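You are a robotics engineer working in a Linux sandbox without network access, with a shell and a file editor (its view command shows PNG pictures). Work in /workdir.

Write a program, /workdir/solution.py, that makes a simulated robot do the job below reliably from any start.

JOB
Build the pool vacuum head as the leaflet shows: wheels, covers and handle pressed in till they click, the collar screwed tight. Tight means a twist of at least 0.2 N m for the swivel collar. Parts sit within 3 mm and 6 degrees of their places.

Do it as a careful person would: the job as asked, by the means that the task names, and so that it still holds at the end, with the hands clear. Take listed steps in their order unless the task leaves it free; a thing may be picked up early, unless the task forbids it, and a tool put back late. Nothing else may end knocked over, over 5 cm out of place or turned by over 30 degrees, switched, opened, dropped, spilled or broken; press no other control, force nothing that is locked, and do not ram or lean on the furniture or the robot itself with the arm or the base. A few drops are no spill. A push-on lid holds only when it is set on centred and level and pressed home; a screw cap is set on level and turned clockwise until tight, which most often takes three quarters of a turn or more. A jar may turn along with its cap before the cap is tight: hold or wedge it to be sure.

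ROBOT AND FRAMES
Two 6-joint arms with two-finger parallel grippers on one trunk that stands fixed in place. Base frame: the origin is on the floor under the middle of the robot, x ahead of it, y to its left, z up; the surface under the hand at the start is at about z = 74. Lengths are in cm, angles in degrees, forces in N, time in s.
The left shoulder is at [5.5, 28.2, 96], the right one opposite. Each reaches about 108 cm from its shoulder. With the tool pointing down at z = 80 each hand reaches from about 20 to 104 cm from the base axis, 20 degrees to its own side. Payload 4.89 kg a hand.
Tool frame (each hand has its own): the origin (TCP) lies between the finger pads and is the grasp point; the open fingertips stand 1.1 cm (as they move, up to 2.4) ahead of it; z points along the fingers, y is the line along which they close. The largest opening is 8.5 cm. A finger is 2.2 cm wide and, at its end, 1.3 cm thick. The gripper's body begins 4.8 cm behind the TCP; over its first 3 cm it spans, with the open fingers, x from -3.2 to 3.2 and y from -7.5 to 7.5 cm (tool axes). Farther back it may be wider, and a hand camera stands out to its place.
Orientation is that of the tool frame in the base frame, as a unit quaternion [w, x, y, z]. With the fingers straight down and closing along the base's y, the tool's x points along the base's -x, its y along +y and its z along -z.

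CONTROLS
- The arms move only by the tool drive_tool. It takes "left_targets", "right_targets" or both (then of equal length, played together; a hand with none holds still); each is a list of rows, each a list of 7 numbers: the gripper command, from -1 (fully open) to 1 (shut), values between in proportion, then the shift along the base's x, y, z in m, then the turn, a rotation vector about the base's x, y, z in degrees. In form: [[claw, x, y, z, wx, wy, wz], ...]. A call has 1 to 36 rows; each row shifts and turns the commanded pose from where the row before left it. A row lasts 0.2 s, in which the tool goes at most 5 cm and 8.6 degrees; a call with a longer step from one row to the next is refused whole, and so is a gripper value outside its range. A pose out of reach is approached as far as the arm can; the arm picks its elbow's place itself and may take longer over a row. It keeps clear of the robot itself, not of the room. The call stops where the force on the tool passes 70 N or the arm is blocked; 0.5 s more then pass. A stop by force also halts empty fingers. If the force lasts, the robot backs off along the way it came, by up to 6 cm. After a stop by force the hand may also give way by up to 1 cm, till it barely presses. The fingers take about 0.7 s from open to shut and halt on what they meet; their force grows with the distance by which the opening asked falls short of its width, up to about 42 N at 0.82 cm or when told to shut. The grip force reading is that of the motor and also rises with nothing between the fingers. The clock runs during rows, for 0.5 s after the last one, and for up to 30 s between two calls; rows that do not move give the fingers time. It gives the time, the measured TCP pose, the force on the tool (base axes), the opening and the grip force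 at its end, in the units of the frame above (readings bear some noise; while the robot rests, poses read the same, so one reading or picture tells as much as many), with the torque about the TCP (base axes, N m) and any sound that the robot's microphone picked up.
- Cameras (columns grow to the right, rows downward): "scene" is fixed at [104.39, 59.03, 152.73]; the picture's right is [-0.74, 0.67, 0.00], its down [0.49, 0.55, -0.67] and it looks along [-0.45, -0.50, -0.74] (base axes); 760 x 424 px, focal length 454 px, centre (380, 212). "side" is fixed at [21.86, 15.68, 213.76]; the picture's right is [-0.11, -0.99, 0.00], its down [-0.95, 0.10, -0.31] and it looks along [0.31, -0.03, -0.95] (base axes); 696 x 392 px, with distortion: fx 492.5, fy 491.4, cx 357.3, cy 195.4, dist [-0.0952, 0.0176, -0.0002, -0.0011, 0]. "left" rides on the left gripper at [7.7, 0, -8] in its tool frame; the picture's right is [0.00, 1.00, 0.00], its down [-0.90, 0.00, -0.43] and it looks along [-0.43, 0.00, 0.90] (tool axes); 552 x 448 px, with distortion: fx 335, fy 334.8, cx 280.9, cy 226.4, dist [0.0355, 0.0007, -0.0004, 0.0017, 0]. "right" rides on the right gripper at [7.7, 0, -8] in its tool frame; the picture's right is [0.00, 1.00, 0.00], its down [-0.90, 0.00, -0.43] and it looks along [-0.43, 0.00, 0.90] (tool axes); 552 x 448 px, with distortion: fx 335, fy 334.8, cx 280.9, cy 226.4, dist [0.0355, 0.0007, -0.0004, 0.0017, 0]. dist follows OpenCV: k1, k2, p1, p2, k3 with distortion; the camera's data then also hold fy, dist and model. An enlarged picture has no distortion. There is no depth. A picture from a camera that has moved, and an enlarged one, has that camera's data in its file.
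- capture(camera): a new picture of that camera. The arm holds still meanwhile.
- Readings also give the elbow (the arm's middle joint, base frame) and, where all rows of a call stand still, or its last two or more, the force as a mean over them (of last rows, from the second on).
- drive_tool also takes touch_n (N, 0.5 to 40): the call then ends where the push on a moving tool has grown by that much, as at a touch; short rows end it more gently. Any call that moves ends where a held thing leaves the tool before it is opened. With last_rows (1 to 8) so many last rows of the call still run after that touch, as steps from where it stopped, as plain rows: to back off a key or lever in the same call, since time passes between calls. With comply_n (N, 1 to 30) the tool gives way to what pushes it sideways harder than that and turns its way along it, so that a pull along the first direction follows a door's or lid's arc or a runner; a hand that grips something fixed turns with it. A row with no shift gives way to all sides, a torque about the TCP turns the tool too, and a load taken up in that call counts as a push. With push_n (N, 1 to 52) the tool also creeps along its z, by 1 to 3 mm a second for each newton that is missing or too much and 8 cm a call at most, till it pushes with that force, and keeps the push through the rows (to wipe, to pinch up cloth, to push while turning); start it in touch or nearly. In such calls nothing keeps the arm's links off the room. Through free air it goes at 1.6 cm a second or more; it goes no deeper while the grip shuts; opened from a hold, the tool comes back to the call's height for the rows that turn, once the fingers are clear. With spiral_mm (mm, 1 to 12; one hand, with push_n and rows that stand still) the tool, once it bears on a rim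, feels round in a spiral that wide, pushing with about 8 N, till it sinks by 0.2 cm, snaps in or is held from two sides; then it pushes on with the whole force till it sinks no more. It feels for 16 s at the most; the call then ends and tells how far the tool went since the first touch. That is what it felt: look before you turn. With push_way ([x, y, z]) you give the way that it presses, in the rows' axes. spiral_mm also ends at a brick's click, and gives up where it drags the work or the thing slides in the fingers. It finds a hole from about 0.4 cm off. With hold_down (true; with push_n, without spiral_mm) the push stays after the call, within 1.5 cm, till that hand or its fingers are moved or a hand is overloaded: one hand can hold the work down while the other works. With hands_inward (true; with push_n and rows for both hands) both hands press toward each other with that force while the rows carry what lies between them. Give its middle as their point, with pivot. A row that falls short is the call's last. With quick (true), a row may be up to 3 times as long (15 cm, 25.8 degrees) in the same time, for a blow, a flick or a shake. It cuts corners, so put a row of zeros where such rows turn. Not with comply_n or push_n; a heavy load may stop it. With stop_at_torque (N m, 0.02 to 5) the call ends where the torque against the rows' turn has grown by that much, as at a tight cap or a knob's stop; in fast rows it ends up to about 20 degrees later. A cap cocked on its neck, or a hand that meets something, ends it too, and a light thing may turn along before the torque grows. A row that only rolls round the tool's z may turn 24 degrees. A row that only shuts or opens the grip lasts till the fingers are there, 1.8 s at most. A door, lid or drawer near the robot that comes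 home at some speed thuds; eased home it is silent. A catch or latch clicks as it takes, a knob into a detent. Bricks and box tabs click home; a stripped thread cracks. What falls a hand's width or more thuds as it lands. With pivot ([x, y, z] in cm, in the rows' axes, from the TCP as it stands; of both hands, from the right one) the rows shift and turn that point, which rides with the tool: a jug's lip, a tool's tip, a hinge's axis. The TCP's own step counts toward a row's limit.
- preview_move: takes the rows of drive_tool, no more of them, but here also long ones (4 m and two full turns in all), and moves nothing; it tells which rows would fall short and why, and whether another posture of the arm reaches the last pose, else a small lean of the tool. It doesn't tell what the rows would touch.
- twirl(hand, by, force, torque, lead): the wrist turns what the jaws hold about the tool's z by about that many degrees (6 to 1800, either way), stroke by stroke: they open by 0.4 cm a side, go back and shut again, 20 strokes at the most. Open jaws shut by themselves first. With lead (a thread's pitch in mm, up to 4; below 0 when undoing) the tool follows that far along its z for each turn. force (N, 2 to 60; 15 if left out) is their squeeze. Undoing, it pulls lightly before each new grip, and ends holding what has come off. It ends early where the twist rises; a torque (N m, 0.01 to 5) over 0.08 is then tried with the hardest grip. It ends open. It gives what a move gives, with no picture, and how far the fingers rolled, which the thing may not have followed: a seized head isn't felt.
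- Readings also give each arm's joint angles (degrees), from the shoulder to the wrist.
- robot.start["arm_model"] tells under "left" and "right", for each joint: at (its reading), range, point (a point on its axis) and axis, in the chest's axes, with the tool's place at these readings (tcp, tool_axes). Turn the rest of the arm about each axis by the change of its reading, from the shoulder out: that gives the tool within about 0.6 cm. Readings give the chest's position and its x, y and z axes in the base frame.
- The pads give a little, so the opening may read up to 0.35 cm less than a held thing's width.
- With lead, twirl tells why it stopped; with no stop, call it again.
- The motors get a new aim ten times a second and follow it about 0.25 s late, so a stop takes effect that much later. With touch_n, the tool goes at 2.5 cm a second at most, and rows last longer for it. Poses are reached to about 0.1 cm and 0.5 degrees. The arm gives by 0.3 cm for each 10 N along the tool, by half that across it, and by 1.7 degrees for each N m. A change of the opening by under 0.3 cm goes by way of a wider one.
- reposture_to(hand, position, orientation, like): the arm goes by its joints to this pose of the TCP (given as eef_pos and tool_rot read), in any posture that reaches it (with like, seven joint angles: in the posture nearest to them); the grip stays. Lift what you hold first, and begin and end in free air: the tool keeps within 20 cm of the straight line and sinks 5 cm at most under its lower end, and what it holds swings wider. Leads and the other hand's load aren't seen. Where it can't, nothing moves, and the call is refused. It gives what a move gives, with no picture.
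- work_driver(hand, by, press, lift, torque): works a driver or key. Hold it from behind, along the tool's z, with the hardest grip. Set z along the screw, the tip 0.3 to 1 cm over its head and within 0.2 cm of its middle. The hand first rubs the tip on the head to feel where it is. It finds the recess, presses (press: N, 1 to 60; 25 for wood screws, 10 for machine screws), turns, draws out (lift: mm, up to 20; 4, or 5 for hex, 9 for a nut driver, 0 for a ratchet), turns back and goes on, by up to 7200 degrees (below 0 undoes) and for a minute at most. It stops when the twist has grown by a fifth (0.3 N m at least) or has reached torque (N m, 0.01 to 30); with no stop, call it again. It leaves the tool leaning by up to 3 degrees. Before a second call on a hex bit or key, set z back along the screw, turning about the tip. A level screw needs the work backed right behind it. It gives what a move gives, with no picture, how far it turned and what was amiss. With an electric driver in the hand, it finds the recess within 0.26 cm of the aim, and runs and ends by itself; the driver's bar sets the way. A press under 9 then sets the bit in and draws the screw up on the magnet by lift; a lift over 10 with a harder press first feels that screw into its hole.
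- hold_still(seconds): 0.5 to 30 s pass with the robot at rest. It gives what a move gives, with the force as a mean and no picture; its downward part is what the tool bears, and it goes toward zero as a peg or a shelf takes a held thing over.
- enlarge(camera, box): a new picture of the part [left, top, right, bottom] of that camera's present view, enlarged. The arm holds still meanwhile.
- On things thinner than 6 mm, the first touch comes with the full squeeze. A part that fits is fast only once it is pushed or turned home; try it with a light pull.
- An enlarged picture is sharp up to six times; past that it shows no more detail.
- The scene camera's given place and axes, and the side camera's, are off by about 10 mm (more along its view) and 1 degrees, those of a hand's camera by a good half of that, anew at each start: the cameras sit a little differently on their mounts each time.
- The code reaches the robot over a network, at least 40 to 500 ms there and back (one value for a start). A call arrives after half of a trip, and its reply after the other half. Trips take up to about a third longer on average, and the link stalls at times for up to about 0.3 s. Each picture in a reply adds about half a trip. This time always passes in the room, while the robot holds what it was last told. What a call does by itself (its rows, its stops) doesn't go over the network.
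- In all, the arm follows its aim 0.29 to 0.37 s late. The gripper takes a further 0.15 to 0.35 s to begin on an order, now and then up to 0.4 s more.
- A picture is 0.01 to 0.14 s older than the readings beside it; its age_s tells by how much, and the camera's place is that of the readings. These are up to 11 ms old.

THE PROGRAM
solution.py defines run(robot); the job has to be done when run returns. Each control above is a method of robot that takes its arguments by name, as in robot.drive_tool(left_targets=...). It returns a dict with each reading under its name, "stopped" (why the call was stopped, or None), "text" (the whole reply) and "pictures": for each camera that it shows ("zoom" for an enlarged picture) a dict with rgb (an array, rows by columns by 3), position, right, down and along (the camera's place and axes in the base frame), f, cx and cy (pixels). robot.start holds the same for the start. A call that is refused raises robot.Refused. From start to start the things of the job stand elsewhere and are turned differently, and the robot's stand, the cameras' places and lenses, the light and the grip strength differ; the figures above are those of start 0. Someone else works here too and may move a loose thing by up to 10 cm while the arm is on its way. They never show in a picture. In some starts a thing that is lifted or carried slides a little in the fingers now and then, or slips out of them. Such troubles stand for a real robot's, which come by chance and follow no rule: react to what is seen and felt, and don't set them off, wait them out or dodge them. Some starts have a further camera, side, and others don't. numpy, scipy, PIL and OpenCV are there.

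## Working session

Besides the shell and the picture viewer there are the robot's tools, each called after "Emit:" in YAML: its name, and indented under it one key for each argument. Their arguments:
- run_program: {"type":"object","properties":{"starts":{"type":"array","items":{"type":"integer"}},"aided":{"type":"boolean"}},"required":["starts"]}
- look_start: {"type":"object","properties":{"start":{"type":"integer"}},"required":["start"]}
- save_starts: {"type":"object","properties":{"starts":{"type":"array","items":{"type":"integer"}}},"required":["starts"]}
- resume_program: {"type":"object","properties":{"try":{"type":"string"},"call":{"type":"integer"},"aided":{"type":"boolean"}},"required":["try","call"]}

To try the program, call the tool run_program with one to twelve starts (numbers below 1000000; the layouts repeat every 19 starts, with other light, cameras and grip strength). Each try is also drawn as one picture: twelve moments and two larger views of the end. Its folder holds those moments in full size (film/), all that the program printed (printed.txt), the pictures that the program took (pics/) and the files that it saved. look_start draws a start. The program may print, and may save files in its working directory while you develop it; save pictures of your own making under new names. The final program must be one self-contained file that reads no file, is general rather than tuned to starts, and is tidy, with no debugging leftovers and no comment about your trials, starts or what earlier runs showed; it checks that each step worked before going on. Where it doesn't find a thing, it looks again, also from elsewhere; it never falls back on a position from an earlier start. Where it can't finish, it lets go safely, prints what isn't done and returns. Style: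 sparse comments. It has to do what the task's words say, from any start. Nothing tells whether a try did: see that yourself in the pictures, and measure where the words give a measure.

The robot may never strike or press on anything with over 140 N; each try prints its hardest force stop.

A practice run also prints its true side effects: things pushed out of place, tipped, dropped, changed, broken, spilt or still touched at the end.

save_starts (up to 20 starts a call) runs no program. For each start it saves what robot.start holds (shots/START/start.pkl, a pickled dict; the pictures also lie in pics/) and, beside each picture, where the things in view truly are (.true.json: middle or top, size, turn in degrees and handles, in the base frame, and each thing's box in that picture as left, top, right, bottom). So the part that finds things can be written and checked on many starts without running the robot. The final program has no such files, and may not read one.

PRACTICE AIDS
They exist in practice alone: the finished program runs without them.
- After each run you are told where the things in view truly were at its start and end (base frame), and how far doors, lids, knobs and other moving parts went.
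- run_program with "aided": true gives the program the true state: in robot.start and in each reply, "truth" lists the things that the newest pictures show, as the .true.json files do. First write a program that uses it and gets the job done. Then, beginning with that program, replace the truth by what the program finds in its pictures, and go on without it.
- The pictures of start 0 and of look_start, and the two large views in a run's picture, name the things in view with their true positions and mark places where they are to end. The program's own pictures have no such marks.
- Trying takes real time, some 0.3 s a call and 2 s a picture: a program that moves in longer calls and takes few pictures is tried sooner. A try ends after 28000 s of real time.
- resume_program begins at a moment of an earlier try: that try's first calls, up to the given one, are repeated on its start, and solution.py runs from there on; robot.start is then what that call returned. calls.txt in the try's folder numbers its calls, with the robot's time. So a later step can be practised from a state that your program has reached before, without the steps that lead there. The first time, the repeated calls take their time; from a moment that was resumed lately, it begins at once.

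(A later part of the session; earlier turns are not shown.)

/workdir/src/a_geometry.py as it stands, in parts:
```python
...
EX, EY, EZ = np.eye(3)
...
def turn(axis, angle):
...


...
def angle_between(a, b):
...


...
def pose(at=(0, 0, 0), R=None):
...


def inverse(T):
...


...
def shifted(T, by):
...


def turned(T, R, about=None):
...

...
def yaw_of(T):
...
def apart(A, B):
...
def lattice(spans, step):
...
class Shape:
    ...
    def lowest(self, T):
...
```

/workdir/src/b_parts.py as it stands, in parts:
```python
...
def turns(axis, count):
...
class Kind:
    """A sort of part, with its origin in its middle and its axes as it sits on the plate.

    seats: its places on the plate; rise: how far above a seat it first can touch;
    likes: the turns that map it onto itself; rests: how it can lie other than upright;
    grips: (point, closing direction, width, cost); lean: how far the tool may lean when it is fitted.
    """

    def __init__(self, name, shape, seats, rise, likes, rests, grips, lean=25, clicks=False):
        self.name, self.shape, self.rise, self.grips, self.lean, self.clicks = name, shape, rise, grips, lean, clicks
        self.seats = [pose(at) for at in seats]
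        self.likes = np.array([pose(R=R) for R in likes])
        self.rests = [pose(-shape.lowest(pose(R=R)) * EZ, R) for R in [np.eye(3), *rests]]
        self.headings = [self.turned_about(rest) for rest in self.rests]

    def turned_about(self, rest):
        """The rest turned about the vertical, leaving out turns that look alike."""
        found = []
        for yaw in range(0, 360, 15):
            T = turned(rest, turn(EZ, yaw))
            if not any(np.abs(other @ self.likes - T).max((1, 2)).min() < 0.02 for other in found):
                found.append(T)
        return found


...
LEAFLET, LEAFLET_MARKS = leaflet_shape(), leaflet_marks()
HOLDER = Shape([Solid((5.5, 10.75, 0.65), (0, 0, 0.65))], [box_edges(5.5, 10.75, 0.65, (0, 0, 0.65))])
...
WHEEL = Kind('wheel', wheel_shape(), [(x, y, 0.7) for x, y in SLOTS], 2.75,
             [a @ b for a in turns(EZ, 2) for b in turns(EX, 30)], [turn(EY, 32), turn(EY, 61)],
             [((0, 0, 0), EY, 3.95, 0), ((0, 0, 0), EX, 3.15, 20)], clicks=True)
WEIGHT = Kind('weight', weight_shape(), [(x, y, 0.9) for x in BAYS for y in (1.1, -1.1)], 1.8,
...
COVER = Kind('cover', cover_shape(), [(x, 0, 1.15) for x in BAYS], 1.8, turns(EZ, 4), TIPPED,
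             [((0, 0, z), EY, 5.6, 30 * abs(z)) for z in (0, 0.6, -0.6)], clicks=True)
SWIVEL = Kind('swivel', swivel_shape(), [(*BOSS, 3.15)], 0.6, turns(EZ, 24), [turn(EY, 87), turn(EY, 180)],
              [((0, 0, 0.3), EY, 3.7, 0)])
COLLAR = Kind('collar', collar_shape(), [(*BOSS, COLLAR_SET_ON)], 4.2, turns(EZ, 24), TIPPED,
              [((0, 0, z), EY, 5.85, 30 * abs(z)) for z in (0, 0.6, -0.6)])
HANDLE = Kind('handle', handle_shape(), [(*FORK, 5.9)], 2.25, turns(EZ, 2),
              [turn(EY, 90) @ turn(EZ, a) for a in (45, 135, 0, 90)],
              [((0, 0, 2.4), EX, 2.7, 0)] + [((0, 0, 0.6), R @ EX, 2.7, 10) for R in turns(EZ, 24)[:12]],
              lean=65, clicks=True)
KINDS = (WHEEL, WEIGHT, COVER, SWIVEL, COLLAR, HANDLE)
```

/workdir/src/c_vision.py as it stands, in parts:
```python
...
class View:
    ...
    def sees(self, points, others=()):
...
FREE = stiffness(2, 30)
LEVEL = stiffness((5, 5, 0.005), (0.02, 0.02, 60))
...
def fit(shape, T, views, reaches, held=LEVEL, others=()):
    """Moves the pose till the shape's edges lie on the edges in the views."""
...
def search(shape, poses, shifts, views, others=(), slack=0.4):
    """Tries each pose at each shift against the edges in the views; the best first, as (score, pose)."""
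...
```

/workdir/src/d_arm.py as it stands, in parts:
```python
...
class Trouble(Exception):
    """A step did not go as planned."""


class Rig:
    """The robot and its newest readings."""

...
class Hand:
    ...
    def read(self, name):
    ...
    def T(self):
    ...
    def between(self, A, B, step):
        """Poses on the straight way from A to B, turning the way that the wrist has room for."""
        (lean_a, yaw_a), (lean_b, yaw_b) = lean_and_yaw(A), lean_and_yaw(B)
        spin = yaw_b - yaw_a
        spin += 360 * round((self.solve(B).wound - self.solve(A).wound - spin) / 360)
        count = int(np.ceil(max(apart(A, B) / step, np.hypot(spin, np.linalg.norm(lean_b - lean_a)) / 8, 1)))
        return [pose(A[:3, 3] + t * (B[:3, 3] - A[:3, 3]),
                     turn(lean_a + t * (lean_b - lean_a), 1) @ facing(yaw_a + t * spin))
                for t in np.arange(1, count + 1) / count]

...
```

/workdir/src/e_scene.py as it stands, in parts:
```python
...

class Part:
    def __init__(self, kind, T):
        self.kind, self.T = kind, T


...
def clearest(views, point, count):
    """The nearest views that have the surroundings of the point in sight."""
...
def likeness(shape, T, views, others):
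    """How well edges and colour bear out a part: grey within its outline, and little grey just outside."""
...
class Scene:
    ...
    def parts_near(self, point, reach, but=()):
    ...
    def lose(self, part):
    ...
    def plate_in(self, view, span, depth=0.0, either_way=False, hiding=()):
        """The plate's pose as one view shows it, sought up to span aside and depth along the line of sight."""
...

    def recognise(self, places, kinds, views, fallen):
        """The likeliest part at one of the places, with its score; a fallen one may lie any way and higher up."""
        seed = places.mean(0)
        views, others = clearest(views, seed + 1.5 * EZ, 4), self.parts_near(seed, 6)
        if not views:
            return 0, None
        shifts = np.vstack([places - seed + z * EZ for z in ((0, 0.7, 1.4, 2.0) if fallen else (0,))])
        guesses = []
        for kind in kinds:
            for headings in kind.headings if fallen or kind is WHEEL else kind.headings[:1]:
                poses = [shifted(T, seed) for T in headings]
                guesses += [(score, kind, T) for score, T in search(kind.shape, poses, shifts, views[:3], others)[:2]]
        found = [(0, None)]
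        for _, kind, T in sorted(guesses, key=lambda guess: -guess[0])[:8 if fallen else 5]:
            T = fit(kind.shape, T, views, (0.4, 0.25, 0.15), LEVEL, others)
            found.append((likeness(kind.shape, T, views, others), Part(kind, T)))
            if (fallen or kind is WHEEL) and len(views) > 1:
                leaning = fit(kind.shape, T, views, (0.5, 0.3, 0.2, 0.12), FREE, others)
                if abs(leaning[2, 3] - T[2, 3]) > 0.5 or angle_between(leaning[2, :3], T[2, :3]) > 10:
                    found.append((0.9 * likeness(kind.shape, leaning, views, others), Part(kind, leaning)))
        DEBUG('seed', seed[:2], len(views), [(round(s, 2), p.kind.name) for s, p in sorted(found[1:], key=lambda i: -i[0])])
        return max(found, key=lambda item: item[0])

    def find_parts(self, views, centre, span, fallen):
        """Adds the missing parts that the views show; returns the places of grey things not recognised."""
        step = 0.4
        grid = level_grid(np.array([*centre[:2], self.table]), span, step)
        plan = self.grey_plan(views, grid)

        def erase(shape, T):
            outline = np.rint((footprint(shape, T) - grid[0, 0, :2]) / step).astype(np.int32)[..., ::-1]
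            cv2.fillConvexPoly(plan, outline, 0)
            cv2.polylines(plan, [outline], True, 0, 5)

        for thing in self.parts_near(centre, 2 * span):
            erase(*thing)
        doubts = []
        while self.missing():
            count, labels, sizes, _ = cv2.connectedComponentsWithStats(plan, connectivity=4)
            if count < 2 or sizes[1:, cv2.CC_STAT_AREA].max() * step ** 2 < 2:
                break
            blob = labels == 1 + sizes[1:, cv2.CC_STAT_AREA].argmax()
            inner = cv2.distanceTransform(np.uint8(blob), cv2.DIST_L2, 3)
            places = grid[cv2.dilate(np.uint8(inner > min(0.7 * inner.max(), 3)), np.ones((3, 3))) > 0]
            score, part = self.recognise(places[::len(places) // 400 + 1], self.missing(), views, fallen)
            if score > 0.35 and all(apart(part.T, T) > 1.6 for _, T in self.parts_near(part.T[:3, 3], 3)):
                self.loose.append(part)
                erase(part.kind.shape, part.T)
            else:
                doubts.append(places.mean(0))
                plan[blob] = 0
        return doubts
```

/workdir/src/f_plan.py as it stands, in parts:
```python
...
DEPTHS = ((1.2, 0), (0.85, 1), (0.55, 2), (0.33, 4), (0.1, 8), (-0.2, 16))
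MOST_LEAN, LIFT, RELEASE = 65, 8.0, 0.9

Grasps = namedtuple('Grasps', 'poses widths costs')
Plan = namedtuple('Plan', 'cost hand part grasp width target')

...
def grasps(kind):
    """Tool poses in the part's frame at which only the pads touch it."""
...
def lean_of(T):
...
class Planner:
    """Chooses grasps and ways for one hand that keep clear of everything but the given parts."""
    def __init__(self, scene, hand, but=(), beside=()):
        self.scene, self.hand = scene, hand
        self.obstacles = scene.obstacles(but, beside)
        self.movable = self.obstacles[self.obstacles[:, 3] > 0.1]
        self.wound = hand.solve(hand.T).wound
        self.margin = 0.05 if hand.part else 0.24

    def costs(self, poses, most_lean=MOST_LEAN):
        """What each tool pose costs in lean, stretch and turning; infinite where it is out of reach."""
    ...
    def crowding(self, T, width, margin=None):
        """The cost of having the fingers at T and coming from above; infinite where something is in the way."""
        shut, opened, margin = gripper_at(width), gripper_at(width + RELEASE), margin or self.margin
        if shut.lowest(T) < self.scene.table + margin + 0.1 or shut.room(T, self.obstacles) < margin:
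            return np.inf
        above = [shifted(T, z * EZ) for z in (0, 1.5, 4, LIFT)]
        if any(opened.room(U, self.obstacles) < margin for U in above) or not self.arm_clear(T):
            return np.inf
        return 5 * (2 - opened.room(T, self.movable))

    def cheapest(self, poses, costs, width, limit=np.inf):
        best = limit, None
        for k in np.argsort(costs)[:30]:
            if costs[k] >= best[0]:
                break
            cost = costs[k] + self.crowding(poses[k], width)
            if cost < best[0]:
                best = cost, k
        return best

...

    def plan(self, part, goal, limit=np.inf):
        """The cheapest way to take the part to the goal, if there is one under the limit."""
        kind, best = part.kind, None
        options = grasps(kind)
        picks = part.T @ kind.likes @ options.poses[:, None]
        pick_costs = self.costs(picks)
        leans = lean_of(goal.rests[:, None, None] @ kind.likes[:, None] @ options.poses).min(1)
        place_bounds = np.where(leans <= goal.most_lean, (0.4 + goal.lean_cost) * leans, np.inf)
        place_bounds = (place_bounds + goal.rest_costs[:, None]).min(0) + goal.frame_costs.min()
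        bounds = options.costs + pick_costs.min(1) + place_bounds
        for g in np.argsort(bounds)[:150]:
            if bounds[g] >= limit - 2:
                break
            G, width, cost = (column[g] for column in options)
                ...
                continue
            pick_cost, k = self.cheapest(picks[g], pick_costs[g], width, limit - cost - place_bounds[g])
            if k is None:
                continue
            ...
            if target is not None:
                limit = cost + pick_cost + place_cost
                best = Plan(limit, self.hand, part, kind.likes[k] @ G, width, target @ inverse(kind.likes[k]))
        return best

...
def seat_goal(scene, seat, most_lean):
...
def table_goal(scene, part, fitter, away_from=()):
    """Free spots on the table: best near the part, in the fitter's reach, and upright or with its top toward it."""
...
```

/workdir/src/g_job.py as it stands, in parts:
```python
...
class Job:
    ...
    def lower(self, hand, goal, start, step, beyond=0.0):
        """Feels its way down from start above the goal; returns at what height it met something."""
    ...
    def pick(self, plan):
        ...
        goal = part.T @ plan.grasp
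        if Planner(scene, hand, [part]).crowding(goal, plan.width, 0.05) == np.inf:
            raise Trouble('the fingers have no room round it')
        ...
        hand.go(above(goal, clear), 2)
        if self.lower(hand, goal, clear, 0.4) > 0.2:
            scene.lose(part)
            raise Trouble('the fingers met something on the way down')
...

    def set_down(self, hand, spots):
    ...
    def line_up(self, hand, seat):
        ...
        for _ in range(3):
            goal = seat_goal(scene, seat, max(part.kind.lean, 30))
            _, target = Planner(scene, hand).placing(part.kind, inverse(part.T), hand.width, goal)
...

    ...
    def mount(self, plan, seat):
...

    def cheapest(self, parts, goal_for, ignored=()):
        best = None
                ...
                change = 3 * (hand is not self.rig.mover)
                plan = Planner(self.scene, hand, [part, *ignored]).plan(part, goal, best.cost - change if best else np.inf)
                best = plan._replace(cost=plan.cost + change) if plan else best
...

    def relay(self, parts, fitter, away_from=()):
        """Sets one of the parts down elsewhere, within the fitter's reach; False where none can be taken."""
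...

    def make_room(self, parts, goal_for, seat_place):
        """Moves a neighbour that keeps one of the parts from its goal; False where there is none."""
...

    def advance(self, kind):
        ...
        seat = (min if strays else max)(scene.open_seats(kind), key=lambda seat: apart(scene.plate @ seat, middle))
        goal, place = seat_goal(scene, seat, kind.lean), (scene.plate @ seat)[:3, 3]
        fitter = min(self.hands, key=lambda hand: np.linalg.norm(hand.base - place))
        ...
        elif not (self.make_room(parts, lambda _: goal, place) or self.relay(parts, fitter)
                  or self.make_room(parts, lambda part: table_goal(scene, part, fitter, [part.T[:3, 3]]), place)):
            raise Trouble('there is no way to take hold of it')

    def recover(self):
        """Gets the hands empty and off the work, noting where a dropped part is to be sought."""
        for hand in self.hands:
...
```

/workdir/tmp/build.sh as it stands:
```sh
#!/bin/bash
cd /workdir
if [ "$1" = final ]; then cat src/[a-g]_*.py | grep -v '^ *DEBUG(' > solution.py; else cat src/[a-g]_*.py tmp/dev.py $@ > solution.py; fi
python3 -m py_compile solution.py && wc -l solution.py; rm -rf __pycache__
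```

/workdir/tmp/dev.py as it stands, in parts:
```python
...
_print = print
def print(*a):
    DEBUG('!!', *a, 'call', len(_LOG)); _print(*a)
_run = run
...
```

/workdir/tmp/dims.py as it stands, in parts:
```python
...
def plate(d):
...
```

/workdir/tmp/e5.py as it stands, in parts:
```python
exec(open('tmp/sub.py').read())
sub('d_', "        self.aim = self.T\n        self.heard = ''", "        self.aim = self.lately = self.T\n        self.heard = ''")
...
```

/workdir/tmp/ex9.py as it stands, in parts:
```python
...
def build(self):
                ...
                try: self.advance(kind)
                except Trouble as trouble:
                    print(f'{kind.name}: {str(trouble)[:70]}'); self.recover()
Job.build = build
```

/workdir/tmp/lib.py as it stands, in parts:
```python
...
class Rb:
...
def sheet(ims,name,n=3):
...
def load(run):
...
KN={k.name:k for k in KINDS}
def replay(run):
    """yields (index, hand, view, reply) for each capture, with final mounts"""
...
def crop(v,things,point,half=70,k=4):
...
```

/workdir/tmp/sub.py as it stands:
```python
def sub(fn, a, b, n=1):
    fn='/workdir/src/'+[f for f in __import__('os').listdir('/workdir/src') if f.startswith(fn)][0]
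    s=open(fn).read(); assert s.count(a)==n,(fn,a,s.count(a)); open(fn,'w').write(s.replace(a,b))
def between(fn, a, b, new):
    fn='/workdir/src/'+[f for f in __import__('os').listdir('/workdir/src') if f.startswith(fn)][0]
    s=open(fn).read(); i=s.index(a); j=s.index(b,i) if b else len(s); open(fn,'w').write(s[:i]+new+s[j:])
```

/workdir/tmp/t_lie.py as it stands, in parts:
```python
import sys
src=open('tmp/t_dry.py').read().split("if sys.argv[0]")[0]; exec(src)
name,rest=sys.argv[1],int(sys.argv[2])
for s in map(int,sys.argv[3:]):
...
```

```bash
cd /workdir; cat > tmp/e.py <<'E'
exec(open('tmp/sub.py').read())
sub('b','''    grips: (point, closing direction, width, cost); lean: how far the tool may lean when it is fitted.''','''    grips: (point, closing direction, width, cost).''')
sub('b','''rests, grips, lean=25, clicks=False):
        self.name, self.shape, self.rise, self.grips, self.lean, self.clicks = name, shape, rise, grips, lean, clicks''','''rests, grips, clicks=False):
        self.name, self.shape, self.rise, self.grips, self.clicks = name, shape, rise, grips, clicks''')
sub('b','''              lean=65, clicks=True)''','''              clicks=True)''')
sub('g','seat_goal(scene, seat, max(part.kind.lean, 30))','seat_goal(scene, seat, FITTING_LEAN + 5)')
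sub('g','seat_goal(scene, seat, kind.lean)','seat_goal(scene, seat, FITTING_LEAN)')
sub('f','MOST_LEAN, LIFT, RELEASE = 65, 8.0, 0.9','MOST_LEAN, FITTING_LEAN, LIFT, RELEASE = 65, 25, 8.0, 0.9')
sub('d','''        count = int(np.ceil(max(apart(A, B) / step, np.hypot(spin, np.linalg.norm(lean_b - lean_a)) / 8, 1)))''',
'''        count = int(np.ceil(max(apart(A, B) / step, (abs(spin) + np.linalg.norm(lean_b - lean_a)) / 8.3, 1)))''')
E
python3 tmp/e.py; cat tmp/t_plan.py | head -30; cat > tmp/state.py <<'E'
exec(open('tmp/lib.py').read())
_LOG=[]
def job_of(run):
    log=pickle.load(open(f'/workdir/runs/{run}/log.pkl','rb')); st=pickle.load(open(f'/workdir/runs/{run}/state.pkl','rb'))
    rb=Rb(); rb.start=log[0][2]; j=Job(rb); sc=j.scene
    j.rig.reading=[r for n,k,r in log if 'left_eef_pos' in r][-1]
    sc.plate,sc.top=st['plate'],st['top']; sc.fixtures=[(LEAFLET if n=='LEAFLET' else HOLDER,T,p) for n,T,p in st['fixtures']]
    sc.loose=[Part(KN[n],T) for n,T in st['loose']]; sc.fitted=[Part(KN[n],T) for n,T in st['fitted']]
    for h in j.hands: h.mount[:]=st['hands'][h.side]['mount']; h.aim=h.T
    return j,log
E
cat > tmp/t1.py <<'E'
exec(open('tmp/state.py').read())
j,log=job_of('015_start17'); sc=j.scene
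for p in sc.loose: print(p.kind.name,p.T[:3,3].round(1),p.T[:3,2].round(2))
print([ (T[:3,3].round(),round(yaw_of(T))) for s,T,p in sc.fixtures])
p=[p for p in sc.loose if p.kind is HANDLE][0]
g=table_goal(sc,p,j.hands[0],[p.T[:3,3]])
print(j.cheapest([p],lambda _:g))
print(j.cheapest([p],lambda _:g,[q for q in sc.loose if q is not p]))
for h in j.hands:
    pl=Planner(sc,h,[p]); o=grasps(HANDLE); picks=p.T@HANDLE.likes@o.poses[:,None]; c=pl.costs(picks); print(np.isfinite(c).sum())
    ks=np.argsort(c.min(1)+o.costs)[:400]
    cr=[min(pl.crowding(T,2.7) for T in picks[k]) for k in ks]; print(np.isfinite(cr).sum(), np.nonzero(np.isfinite(cr))[0][:20])
E
python3 tmp/t1.py
```

```text
exec(open('tmp/lib.py').read())
def scene_of(s,extra=None):
    rb=Rb(); rb.start=start(s); rig=Rig(rb); H=[Hand(rig,x) for x in('left','right')]
    th={tuple(t['centre']):t for c in('scene','left','right','side') if os.path.exists(f'shots/{s}/pics/000_{c}.true.json') for t in truth(s,c)}.values()
    sc=Scene(); K={k.name:k for k in KINDS}
    for t in th:
        n=t['name'].split()[-1]; R=turn(EZ,t['yaw'])
        if n=='plate': sc.plate=pose([*t['centre'][:2],75.4],R)
        elif n=='holder': sc.fixtures.append((HOLDER,pose([*t['centre'][:2],74],R),.1))
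        elif n in K: sc.loose.append(Part(K[n],pose(t['centre'],R@(turn(EY,61 if t['tilt']>50 else 45) if t['tilt']>20 else np.eye(3)))))
    vs=[h.view(rb.start['pictures'][h.side]) for h in H]+[View(rb.start['pictures'][c],np.eye(4)) for c in ('scene','side') if c in rb.start['pictures']]
    sc.fixtures=[]; sc.find_fixtures(vs)
    return sc,H
def say(p): return f"{p.hand.side[0]} c{p.cost:.0f} w{p.width} lean {lean_of(p.part.T@p.grasp):.0f}/{lean_of(p.target@p.grasp):.0f}"
if __name__=='__main__':
  DEBUG=lambda *a:0
  for s in map(int,sys.argv[1:]):
    sc,H=scene_of(s); t=time.time(); out=f'{s}: '+str(len(sc.loose))+' '+str(len(sc.fixtures))
    for kind in KINDS:
        ps=[p for p in sc.loose if p.kind is kind]
        if not ps: continue
        mid=np.mean([p.T[:3,3] for p in ps],0)
        for seat in sorted(kind.seats,key=lambda S:-np.linalg.norm((sc.plate@S)[:3,3]-mid)):
          for it in range(4):
            ps=[p for p in sc.loose if p.kind is kind]; best=None
            if not ps: break
            for p in ps:
                for h in H: best=Planner(sc,h,[p]).plan(p,seat_goal(sc,seat,kind.lean),best.cost if best else np.inf) or best
            if best:
                out+=f' | {kind.name} '+say(best); sc.loose.remove(best.part); sc.fitted.append(Part(kind,seat)); break
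cover [ 76.4 -21.6  75.2] [-0. -0.  1.]
cover [ 45.7 -32.8  75.2] [-0.  0.  1.]
collar [ 64.7 -17.1  74.9] [ 0. -0.  1.]
wheel [77.8  8.1 76. ] [0. 0. 1.]
wheel [78.9 14.2 76. ] [-0.  0.  1.]
weight [ 64.9 -24.8  74.9] [ 0. -0.  1.]
wheel [47.  30.1 76. ] [0. 0. 1.]
wheel [64.4 -3.  76. ] [-0. -0.  1.]
weight [ 47.9 -43.1  74.9] [-0.  0.  1.]
weight [ 73.  -35.1  74.9] [ 0. -0.  1.]
weight [ 46.1 -23.1  74.9] [-0.  0.  1.]
handle [78.2  3.8 75.4] [ 0.73  0.68 -0.  ]
[(array([84., -8., 74.]), 1), (array([59., 21., 74.]), 90)]
None
Plan(cost=118.80161574111898, hand=<__main__.Hand object at 0x7fe5b08e1fd0>, part=<__main__.Part object at 0x7fe5b08ae300>, grasp=array([[ 0.        ,  0.70710678,  0.70710678, -1.09924345],
       [-0.        ,  0.70710678, -0.70710678,  1.09924345],
       [-1.        ,  0.        ,  0.        ,  0.6       ],
       [ 0.        ,  0.        ,  0.        ,  1.        ]]), width=2.7, target=array([[-0.35355339, -0.35355339, -0.8660254 , 83.59984429],
       [-0.61237244, -0.61237244,  0.5       , 26.61159202],
       [-0.70710678,  0.70710678,  0.        , 75.36205048],
       [ 0.        ,  0.        ,  0.        ,  1.        ]]))
516
0 []
306
0 []
```

```bash
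cd /workdir; cat > tmp/t1.py <<'E'
exec(open('tmp/state.py').read())
DEBUG=lambda *a:0
_i=Planner.__init__
for run,kind in (('014_start9',WHEEL),('014_start14',HANDLE),('014_start6',HANDLE),('015_start17',HANDLE)):
    j,log=job_of(run); sc=j.scene
    p=[p for p in sc.loose if p.kind is kind]; p=min(p,key=lambda p:apart(p.T,sc.plate)); print(run,p.T[:3,3].round(1),p.T[:3,2].round(2),p.T[:3,0].round(2),'plate',sc.plate[:3,3].round(1), 'in plate',(inverse(sc.plate)@p.T)[:3,3].round(1))
    for m in (0.24,0.05,-0.15,-0.3,-0.5):
        def init(s,*a,**k): _i(s,*a,**k); s.margin=m
        Planner.__init__=init
        g=table_goal(sc,p,j.hands[0],[p.T[:3,3]]); t=time.time(); pl=j.cheapest([p],lambda _:g)
        print('  ',m,pl and (round(pl.cost),lean_of(p.T@pl.grasp).round(),lean_of(pl.target@pl.grasp).round(),pl.target[:3,2].round(1)),round(time.time()-t,1))
    for h in j.hands:
        pl=Planner(sc,h,[p]); pl.margin=0.05; o=grasps(kind); picks=p.T@kind.likes@o.poses[:,None]; c=pl.costs(picks)
        ok=[(k,l) for k,l in zip(*np.nonzero(np.isfinite(c))) if np.isfinite(pl.crowding(picks[k,l],o.widths[k]))][:2000] if kind is HANDLE else []
        print('   all',np.isfinite(c).sum(),len(ok))
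E
python3 tmp/t1.py
```

```text
014_start9 [78.5  1.  77.5] [0.85 0.48 0.21] [ 0.22  0.05 -0.97] plate [75.7  1.  75.4] in plate [-0.   2.8  2.1]
   0.24 None 10.7
   0.05 None 11.1
   -0.15 (51, 17.0, 60.0, array([-0. , -0.2,  1. ])) 5.0
   -0.3 (49, 17.0, 60.0, array([-0. , -0.2,  1. ])) 4.1
   -0.5 (42, 29.0, 50.0, array([-0. , -0.2,  1. ])) 1.5
   all 2074 0
   all 2004 0
014_start14 [71.  -9.1 76.9] [-0.5  -0.87 -0.01] [ 0.46 -0.25 -0.85] plate [73.4 -8.6 75.4] in plate [ 0.9 -2.4  1.5]
   0.24 None 1.1
   0.05 None 0.8
   -0.15 None 1.1
   -0.3 None 1.2
   -0.5 (121, 13.0, 0.0, array([-1.,  0.,  0.])) 1.9
   all 460 0
   all 596 0
014_start6 [71.6 11.1 76.9] [-0.41 -0.91 -0.04] [-0.1   0.08 -0.99] plate [75.3 -6.6 75.4] in plate [-16.9  -6.4   1.5]
   0.24 None 0.7
   0.05 None 0.8
   -0.15 (62, 47.0, 50.0, array([0., 0., 1.])) 0.9
   -0.3 (56, 65.0, 30.0, array([0., 0., 1.])) 0.1
   -0.5 (56, 65.0, 30.0, array([0., 0., 1.])) 0.2
   all 656 46
   all 392 28
015_start17 [78.2  3.8 75.4] [ 0.73  0.68 -0.  ] [-0.48  0.52 -0.71] plate [50.6 -3.4 75.4] in plate [-6.1 27.8 -0. ]
   0.24 None 0.5
   0.05 None 0.5
   -0.15 None 0.4
   -0.3 None 0.5
   -0.5 None 0.5
   all 516 0
   all 306 0
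```

```bash
cd /workdir; cat > tmp/e.py <<'E'
exec(open('tmp/sub.py').read())
sub('f',"MOST_LEAN, FITTING_LEAN, LIFT, RELEASE = 65, 25, 8.0, 0.9\n","MOST_LEAN, FITTING_LEAN, LIFT, RELEASE = 65, 25, 8.0, 0.9\nROOMY, SNUG = 0.24, 0.05\n")
sub('f',"'cost hand part grasp width target'","'cost hand part grasp width target margin'")
sub('f',"self.margin = 0.05 if hand.part else 0.24","self.margin = SNUG if hand.part else ROOMY")
sub('f',"if shut.lowest(T) < self.scene.table + margin + 0.1 or","if shut.lowest(T) < self.scene.table + max(margin, 0) + 0.1 or")
sub('f',"def cheapest(self, poses, costs, width, limit=np.inf):","def cheapest(self, poses, costs, width, limit=np.inf, margin=None):")
sub('f',"self.crowding(poses[k], width)\n","self.crowding(poses[k], width, margin)\n")
sub('f','''    def plan(self, part, goal, limit=np.inf):
        """The cheapest way to take the part to the goal, if there is one under the limit."""''','''    def plan(self, part, goal, limit, margin):
        """The cheapest way under the limit to take the part to the goal; below 0 the margin lets the fingers brush."""''')
sub('f',"for g in np.argsort(bounds)[:150]:","for g in np.argsort(bounds):")
sub('f',"limit - cost - place_bounds[g])","limit - cost - place_bounds[g], margin)")
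sub('f',"""                best = Plan(limit, self.hand, part, kind.likes[k] @ G, width, target @ inverse(kind.likes[k]))""",
"""                best = Plan(limit, self.hand, part, kind.likes[k] @ G, width, target @ inverse(kind.likes[k]), margin)""")
sub('g',"crowding(goal, plan.width, 0.05) == np.inf","crowding(goal, plan.width, plan.margin - 0.2) == np.inf")
sub('g',"""        if self.lower(hand, goal, clear, 0.4) > 0.2:
            scene.lose(part)""","""        if self.lower(hand, goal, clear, 0.4) > 0.45 - plan.margin:
            scene.lose(part)""")
sub('g',"""    def cheapest(self, parts, goal_for, ignored=()):""","""    def cheapest(self, parts, goal_for, ignored=(), margin=ROOMY):""")
sub('g',"""                plan = Planner(self.scene, hand, [part, *ignored]).plan(part, goal, best.cost - change if best else np.inf)""",
"""                limit = best.cost - change if best else np.inf
                plan = Planner(self.scene, hand, [part, *ignored]).plan(part, goal, limit, margin)""")
between('g',"    def relay(self","    def make_room",'''    def relay(self, parts, fitter, away_from=(), margin=ROOMY):
        """Sets one of the parts down elsewhere, within the fitter's reach; False where none can be taken."""
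        goals = {part: table_goal(self.scene, part, fitter, [part.T[:3, 3], *away_from]) for part in parts}
        plan = self.cheapest(parts, goals.get, margin=margin)
        if plan:
            DEBUG('relay', plan.part.kind.name, plan.hand.side, plan.part.T[:3, 3], plan.target[:3, 3], margin, 'call', len(_LOG))
            self.pick(plan)
            self.set_down(plan.hand, goals[plan.part])
        return bool(plan)

''')
sub('g',"""                  or self.make_room(parts, lambda part: table_goal(scene, part, fitter, [part.T[:3, 3]]), place)):
            raise Trouble""","""                  or self.make_room(parts, lambda part: table_goal(scene, part, fitter, [part.T[:3, 3]]), place)
                  or any(self.relay(parts, fitter, margin=margin) for margin in (-0.1, -0.35, -0.6))):
            for part in [part for part in scene.loose if apart(part.T, parts[0].T) < 10]:
                scene.lose(part)
            raise Trouble""")
E
python3 tmp/e.py; cat > tmp/t1.py <<'E'
exec(open('tmp/state.py').read())
DEBUG=lambda *a:0
for run,kind in (('014_start9',WHEEL),('014_start14',HANDLE),('014_start6',HANDLE),('015_start17',HANDLE)):
    j,log=job_of(run); sc=j.scene
    p=[p for p in sc.loose if p.kind is kind]; p=min(p,key=lambda p:apart(p.T,sc.plate)); print(run)
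    for m in (0.24,-0.1,-0.35,-0.6):
        g=table_goal(sc,p,j.hands[0],[p.T[:3,3]]); t=time.time(); pl=j.cheapest([p],lambda _:g,margin=m)
        print('  ',m,pl and (round(pl.cost),lean_of(p.T@pl.grasp).round(),lean_of(pl.target@pl.grasp).round(),pl.target[:3,2].round(1)),round(time.time()-t,1))
        if pl: break
E
python3 tmp/t1.py
```

```text
014_start9
   0.24 None 9.9
   -0.1 (81, 7.0, 10.0, array([-0.9,  0. ,  0.5])) 5.9
014_start14
   0.24 None 2.3
   -0.1 None 2.4
   -0.35 None 2.3
   -0.6 (66, 42.0, 50.0, array([0., 0., 1.])) 0.7
014_start6
   0.24 (130, 39.0, 10.0, array([-1.,  0.,  0.])) 1.5
015_start17
   0.24 None 0.7
   -0.1 None 0.7
   -0.35 None 0.8
   -0.6 (150, 30.0, 30.0, array([-1.,  0.,  0.])) 1.0
```

```bash
cd /workdir; cat > tmp/t2.py <<'E'
exec(open('tmp/state.py').read())
cases=(('014_start6',SWIVEL,(85.7,-1.3,76.7),(395,600)),('014_start9',COVER,(78.2,-2.7,77.8),(155,260)))
ims=[]
for run,kind,at,(a,b) in cases:
    j,log=job_of(run); sc=j.scene; at=np.array(at)
    vs=[(i,v(),r) for i,h,v,r in replay(run) if a<i<b]
    vs=[(i,v,r) for i,v,r in vs if np.linalg.norm(v.eye-at)<40 and v.sees(at+lattice((2,2,0),2)).mean()>.75]
    print(run,[i for i,_,_ in vs],[(t['centre'],t['yaw'],t['tilt']) for t in vs[0][2]['truth'] if t['name'].endswith(kind.name)])
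    ims+=[crop(v,[],at,60,3) for i,v,r in vs[:4]]
sheet(ims,'tmp/v.png',4)
E
python3 tmp/t2.py
```

```text
014_start6 [396, 398, 403, 418, 420, 422, 426, 428, 430, 432, 434, 438, 440, 442, 444, 446, 451, 466, 468, 470, 472, 477, 479, 481, 483, 485, 487, 495, 497, 499, 501, 503, 505, 507, 512, 514, 516, 518, 520, 522, 530, 532, 534, 536, 538, 540, 542, 547, 549, 551, 559, 561, 563, 565, 570, 572, 574, 582, 584, 586, 588, 593, 595, 597, 599] [([85.2, -0.8, 76.7], 163.0, 31)]
014_start9 [160, 162, 164, 177, 179, 181, 183, 191, 193, 195, 237, 243, 245, 247, 254] [([78.2, -2.7, 77.8], 81.0, 32), ([98.2, -24.2, 75.1], 5.0, 0)]
```

View /workdir/tmp/v.png

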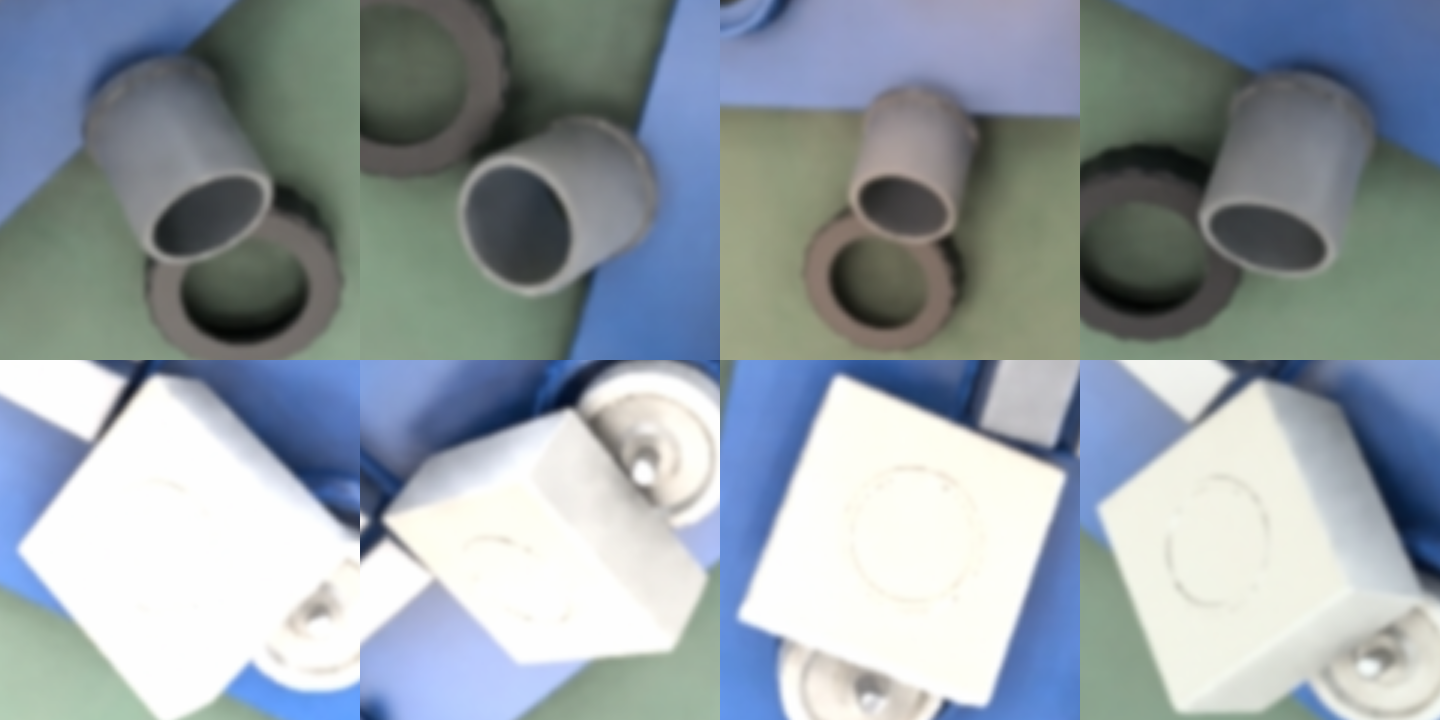

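```bash
cd /workdir; cat > tmp/e.py <<'E'
exec(open('tmp/sub.py').read())
between('e',"    def recognise(self","    def find_parts",'''    def recognise(self, places, kinds, views, fallen):
        """The likeliest part at one of the places, with its score; a fallen one may lie any way and higher up."""
        seed = places.mean(0)
        views, others = clearest(views, seed + 1.5 * EZ, 4), self.parts_near(seed, 6)
        if not views:
            return 0, None
        shifts = np.vstack([places - seed + z * EZ for z in ((0, 0.7, 1.4, 2.0) if fallen else (0,))])

        def likeliest(choices, count):
            guesses = [(score, kind, T) for kind, poses in choices
                       for score, T in search(kind.shape, poses, shifts, views[:3], others)[:2]]
            return [(kind, T) for _, kind, T in sorted(guesses, key=lambda guess: -guess[0])[:count]]

        def leaning(kind, T):
            T = fit(kind.shape, T, views, (0.5, 0.3, 0.2, 0.12), FREE, others)
            return 0.9 * likeness(kind.shape, T, views, others), Part(kind, T)

        choices = [(kind, [shifted(T, seed) for T in headings]) for kind in kinds
                   for headings in (kind.headings if fallen or kind is WHEEL else kind.headings[:1])]
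        found = []
        for kind, T in likeliest(choices, 8 if fallen else 5):
            T = fit(kind.shape, T, views, (0.4, 0.25, 0.15), LEVEL, others)
            found.append((likeness(kind.shape, T, views, others), Part(kind, T)))
            if (fallen or kind is WHEEL) and len(views) > 1:
                score, part = leaning(kind, T)
                if abs(part.T[2, 3] - T[2, 3]) > 0.5 or angle_between(part.T[2, :3], T[2, :3]) > 10:
                    found.append((score, part))
        if fallen and len(views) > 2 and max(score for score, _ in found) < 0.45:
            choices = [(kind, [shifted(turned(T, R), seed + 0.6 * EZ) for T in headings[::2] for R in TILTS])
                       for kind in kinds if kind is not HANDLE for headings in kind.headings]
            found += [leaning(kind, T) for kind, T in likeliest(choices, 4)]
        DEBUG('seed', seed[:2], len(views), [(round(s, 2), p.kind.name) for s, p in sorted(found, key=lambda i: -i[0])[:4]])
        return max(found, key=lambda item: item[0])

''')
sub('e','''class Part:
''','''TILTS = [turn(R @ EX, 28) for R in turns(EZ, 8)]


class Part:
''')
E
python3 tmp/e.py; cat > tmp/t2.py <<'E'
exec(open('tmp/state.py').read())
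cases=(('014_start6',SWIVEL,(85.2,-.8,76.7),[(396,398,403),(418,420,422),(426,428,430),(466,468,470),(477,479,481)]),('014_start9',COVER,(78.2,-2.7,77.8),[(160,162,164),(177,179,181),(191,193,195),(243,245,247)]))
for run,kind,at,sets in cases:
    j,log=job_of(run); sc=j.scene; at=np.array(at)
    V={i:v for i,h,v,r in replay(run)}
    sc.fitted=[p for p in sc.fitted if KINDS.index(p.kind)<KINDS.index(kind) or p.kind is COVER]
    sc.loose=[p for p in sc.loose if p.kind is not kind]
    if kind is SWIVEL:
        sc.loose.append(Part(COLLAR,pose((89.9,-3.1,74.95))))
        sc.plate=pose((75.1,-6.1,75.43),turn(EZ,-92)); v=V[418](); s,sc.plate=sc.plate_in(v,4); print(s,sc.plate[:3,3])
    keep=sc.loose[:]
    for s in sets:
        sc.loose=keep[:]; t=time.time()
        d=sc.find_parts([V[i]() for i in s],at,18,True)
        print(run,s,[(p.kind.name,(p.T[:3,3]-at).round(2),round(angle_between(p.T[:3,2],EZ))) for p in sc.loose if p not in keep],len(d),round(time.time()-t,1))
E
python3 tmp/t2.py
```

```text
0.7653746584524048 [75.69441824 -6.71436342 75.46000505]
seed [84.37 -0.57] 3 [(0.47, 'swivel'), (0.36, 'swivel'), (0.27, 'swivel'), (0.23, 'swivel')]
seed [67.68 12.9 ] 1 [(0.13, 'wheel'), (0.09, 'wheel'), (0.09, 'wheel'), (0.08, 'wheel')]
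seed [ 83.73 -18.36] 1 [(0.1, 'wheel'), (0.08, 'wheel'), (0.08, 'wheel'), (0.04, 'wheel')]
seed [77.6 -7.2] 3 [(0.17, 'wheel'), (0.16, 'wheel'), (0.15, 'wheel'), (0.15, 'wheel')]
014_start6 (396, 398, 403) [('swivel', array([-0.03, -0.04,  0.15]), 31)] 3 14.0
seed [84.35 -0.72] 3 [(0.51, 'swivel'), (0.39, 'swivel'), (0.24, 'wheel'), (0.24, 'wheel')]
seed [67.69 12.96] 1 [(0.12, 'wheel'), (0.12, 'wheel'), (0.11, 'wheel'), (0.09, 'wheel')]
seed [92.74 16.83] 3 [(0.12, 'wheel'), (0.11, 'wheel'), (0.1, 'wheel'), (0.1, 'wheel')]
seed [ 82.4 -17.6] 2 [(0.17, 'wheel'), (0.11, 'wheel'), (0.11, 'wheel'), (0.11, 'wheel')]
seed [78.16 -7.36] 3 [(0.16, 'wheel'), (0.15, 'wheel'), (0.15, 'wheel'), (0.15, 'wheel')]
014_start6 (418, 420, 422) [('swivel', array([-0.02, -0.06,  0.21]), 31)] 4 18.6
seed [97.2  -5.78] 2 [(0.2, 'wheel'), (0.15, 'wheel'), (0.14, 'swivel'), (0.13, 'wheel')]
seed [84.47 -0.61] 3 [(0.45, 'swivel'), (0.4, 'swivel'), (0.29, 'swivel'), (0.22, 'swivel')]
seed [ 70.06 -15.32] 1 [(0.25, 'wheel'), (0.16, 'wheel'), (0.11, 'wheel'), (0.11, 'wheel')]
seed [91.19 16.36] 1 [(0.25, 'wheel'), (0.17, 'wheel'), (0.09, 'wheel'), (0.08, 'wheel')]
014_start6 (426, 428, 430) [('swivel', array([-0.1 , -0.06,  0.25]), 32)] 3 11.7
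seed [84.35 -0.72] 3 [(0.5, 'swivel'), (0.38, 'swivel'), (0.23, 'wheel'), (0.22, 'wheel')]
seed [67.68 12.9 ] 1 [(0.12, 'wheel'), (0.12, 'wheel'), (0.1, 'wheel'), (0.09, 'wheel')]
seed [92.42 16.72] 3 [(0.13, 'wheel'), (0.13, 'wheel'), (0.1, 'wheel'), (0.1, 'wheel')]
014_start6 (466, 468, 470) [('swivel', array([-0.02, -0.07,  0.18]), 31)] 2 13.6
seed [84.48 -0.74] 3 [(0.47, 'swivel'), (0.36, 'swivel'), (0.22, 'wheel'), (0.2, 'swivel')]
seed [95.94 16.81] 1 [(0.2, 'wheel'), (0.2, 'wheel'), (0.13, 'wheel'), (0.09, 'wheel')]
seed [78.4 -6.6] 3 [(0.2, 'wheel'), (0.2, 'wheel'), (0.2, 'wheel'), (0.2, 'wheel')]
014_start6 (477, 479, 481) [('swivel', array([ 0.01, -0.13,  0.12]), 31)] 2 13.8
seed [80.62 -3.59] 3 [(0.2, 'cover'), (0.15, 'cover'), (0.14, 'cover'), (0.13, 'cover')]
seed [ 78.18 -20.21] 1 [(0.14, 'cover'), (0.14, 'cover'), (0.14, 'cover'), (0.14, 'cover')]
seed [91.26  4.49] 3 [(0.12, 'cover'), (0.11, 'cover'), (0.1, 'cover'), (0.09, 'cover')]
seed [64.86 13.61] 1 [(0.19, 'cover'), (0.18, 'cover'), (0.15, 'cover'), (0.14, 'cover')]
seed [62.36 11.06] 1 [(0.15, 'cover'), (0.14, 'cover'), (0.1, 'cover'), (0.08, 'cover')]
seed [ 77.13 -12.77] 3 [(0.09, 'cover'), (0.07, 'cover'), (0.07, 'cover'), (0.06, 'cover')]
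seed [70.  10.1] 3 [(0.06, 'cover'), (0.06, 'cover'), (0.06, 'cover'), (0.05, 'cover')]
014_start9 (160, 162, 164) [] 7 13.8
seed [79.84 -4.04] 2 [(0.14, 'cover'), (0.11, 'cover'), (0.11, 'cover'), (0.09, 'cover')]
seed [89.45 14.38] 3 [(0.14, 'cover'), (0.1, 'cover'), (0.09, 'cover'), (0.09, 'cover')]
seed [95.66 10.39] 2 [(0.07, 'cover'), (0.06, 'cover'), (0.05, 'cover'), (0.05, 'cover')]
014_start9 (177, 179, 181) [] 3 4.5
seed [93.32 -1.21] 3 [(0.19, 'cover'), (0.1, 'cover'), (0.09, 'cover'), (0.09, 'cover')]
seed [80.71 -3.44] 3 [(0.58, 'cover'), (0.27, 'cover'), (0.2, 'cover'), (0.19, 'cover')]
014_start9 (191, 193, 195) [('cover', array([0.07, 0.11, 0.12]), 32)] 1 12.2
seed [63.65  8.82] 1 [(0.14, 'cover'), (0.14, 'cover'), (0.13, 'cover'), (0.11, 'cover')]
seed [80.35 -3.55] 3 [(0.26, 'cover'), (0.17, 'cover'), (0.15, 'cover'), (0.13, 'cover')]
seed [89.   14.45] 2 [(0.11, 'cover'), (0.1, 'cover'), (0.1, 'cover'), (0.1, 'cover')]
seed [90.74  4.79] 3 [(0.14, 'cover'), (0.12, 'cover'), (0.12, 'cover'), (0.11, 'cover')]
seed [73.6 14.1] 2 [(0.16, 'cover'), (0.15, 'cover'), (0.13, 'cover'), (0.12, 'cover')]
seed [70.6  9.7] 2 [(0.1, 'cover'), (0.09, 'cover'), (0.09, 'cover'), (0.09, 'cover')]
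014_start9 (243, 245, 247) [] 6 10.9
```

```bash
cd /workdir; cat > tmp/e.py <<'E'
exec(open('tmp/sub.py').read())
sub('d','''    """A step did not go as planned."""
''','''    """A step did not go as planned."""


SETBACKS = Trouble, ValueError, cv2.error
''')
sub('g','''                act()
            except Trouble as trouble:''','''                act()
            except SETBACKS as trouble:''')
sub('g','''            stage()
        except Trouble as trouble:''','''            stage()
        except SETBACKS as trouble:''')
E
python3 tmp/e.py; python3 - <<'E'
s=open('/workdir/tmp/dev.py').read()
if 'exc_info' not in s:
    s=s.replace("    DEBUG('!!', *a, 'call', len(_LOG)); _print(*a)","    import sys\n    if sys.exc_info()[0] not in (None, Trouble): DEBUG(_traceback.format_exc()[-900:]); _print('EXCEPTION')\n    DEBUG('!!', *a, 'call', len(_LOG)); _print(*a)")
    open('/workdir/tmp/dev.py','w').write(s)
E
python3 tmp/t_dry.py 0 1 2 3 4 5 6 7 8 9 > tmp/o1.txt 2>&1 & python3 tmp/t_dry.py 10 11 12 13 14 15 16 17 18 > tmp/o2.txt 2>&1; wait; cat tmp/o1.txt tmp/o2.txt | cut -c1-260; tmp/build.sh; du -sh runs; df -h . | tail -1
```

```text
0  LEFT [] 6s
1 whe l c16 w3.95 lean 12/0 | RELAY cover [73. -6.]->[ 86.7 -22.2  75.2] r c5 w5.6 lean 0/0 LEFT [] 10s
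2 whe l c20 w3.95 lean 24/0 | swi r c31 w3.7 lean 20/20 LEFT [] 4s
3 whe l c15 w3.95 lean 12/0 | RELAY handle [86. 12.]->[82.7 45.2 79.9] l c4 w2.7 lean 0/0 | whe l c11 w3.95 lean 12/0 | cov r c32 w5.6 lean 20/20 | swi l c36 w3.7 lean 20/20 LEFT [] 8s
4 whe l c17 w3.95 lean 24/0 | wei r c36 w4.0 lean 10/10 | cov r c16 w5.6 lean 10/10 | col r c22 w5.85 lean 10/10 LEFT [] 5s
5 whe r c14 w3.95 lean 12/0 | swi r c18 w3.7 lean 10/10 LEFT [] 9s
6 whe l c24 w3.95 lean 24/0 | RELAY wheel [92. 31.]->[72.7 41.3 76. ] l c30 w3.95 lean 31/30 | wei r c38 w4.0 lean 20/20 | swi l c17 w3.7 lean 10/10 | col r c21 w5.85 lean 10/10 LEFT [] 8s
7 whe l c14 w3.95 lean 12/0 | whe l c18 w3.95 lean 24/0 | col l c36 w5.85 lean 20/20 LEFT [] 4s
8 swi r c17 w3.7 lean 10/10 | han l c31 w2.7 lean 20/20 LEFT [] 6s
9 whe l c18 w3.95 lean 24/0 | cov r c17 w5.6 lean 10/10 | swi l c21 w3.7 lean 10/10 LEFT [] 5s
10 whe l c11 w3.95 lean 12/0 | cov r c21 w5.6 lean 10/10 | RELAY cover [101. -14.]->[ 87.7 -24.3  75.2] r c34 w5.6 lean 30/30 | col l c23 w5.85 lean 10/10 LEFT [] 4s
11 whe r c14 w3.95 lean 12/0 | whe l c21 w3.95 lean 12/0 | whe l c16 w3.95 lean 24/0 LEFT [] 7s
12 whe l c12 w3.95 lean 12/0 | wei r c30 w4.0 lean 10/10 | swi r c31 w3.7 lean 20/20 LEFT [] 4s
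13 whe r c21 w3.95 lean 24/0 LEFT [] 4s
14 whe r c11 w3.95 lean 12/0 | whe l c10 w3.95 lean 12/0 | han l c31 w2.7 lean 10/10 LEFT [] 15s
15  LEFT [] 5s
16 RELAY handle [87. 22.]->[86.2 55.4 79.9] l c4 w2.7 lean 0/0 | cov r c17 w5.6 lean 10/10 | col r c21 w5.85 lean 10/10 LEFT [] 13s
17  LEFT [] 7s
18 RELAY wheel [76. 35.]->[ 76.3 -25.3  76. ] l c35 w3.95 lean 0/24 | RELAY wheel [107.  28.]->[88.3 40.7 76. ] l c32 w3.95 lean 30/30 | RELAY wheel [73. 14.]->[73.3 40.7 76. ] l c40 w3.95 lean 23/50 | cov r c16 w5.6 lean 10/10 | RELAY handle [90. 16.]->[88.3 
1792 solution.py
3.5G	runs
/dev/vda        252G  4.9G   77G   7% /
```

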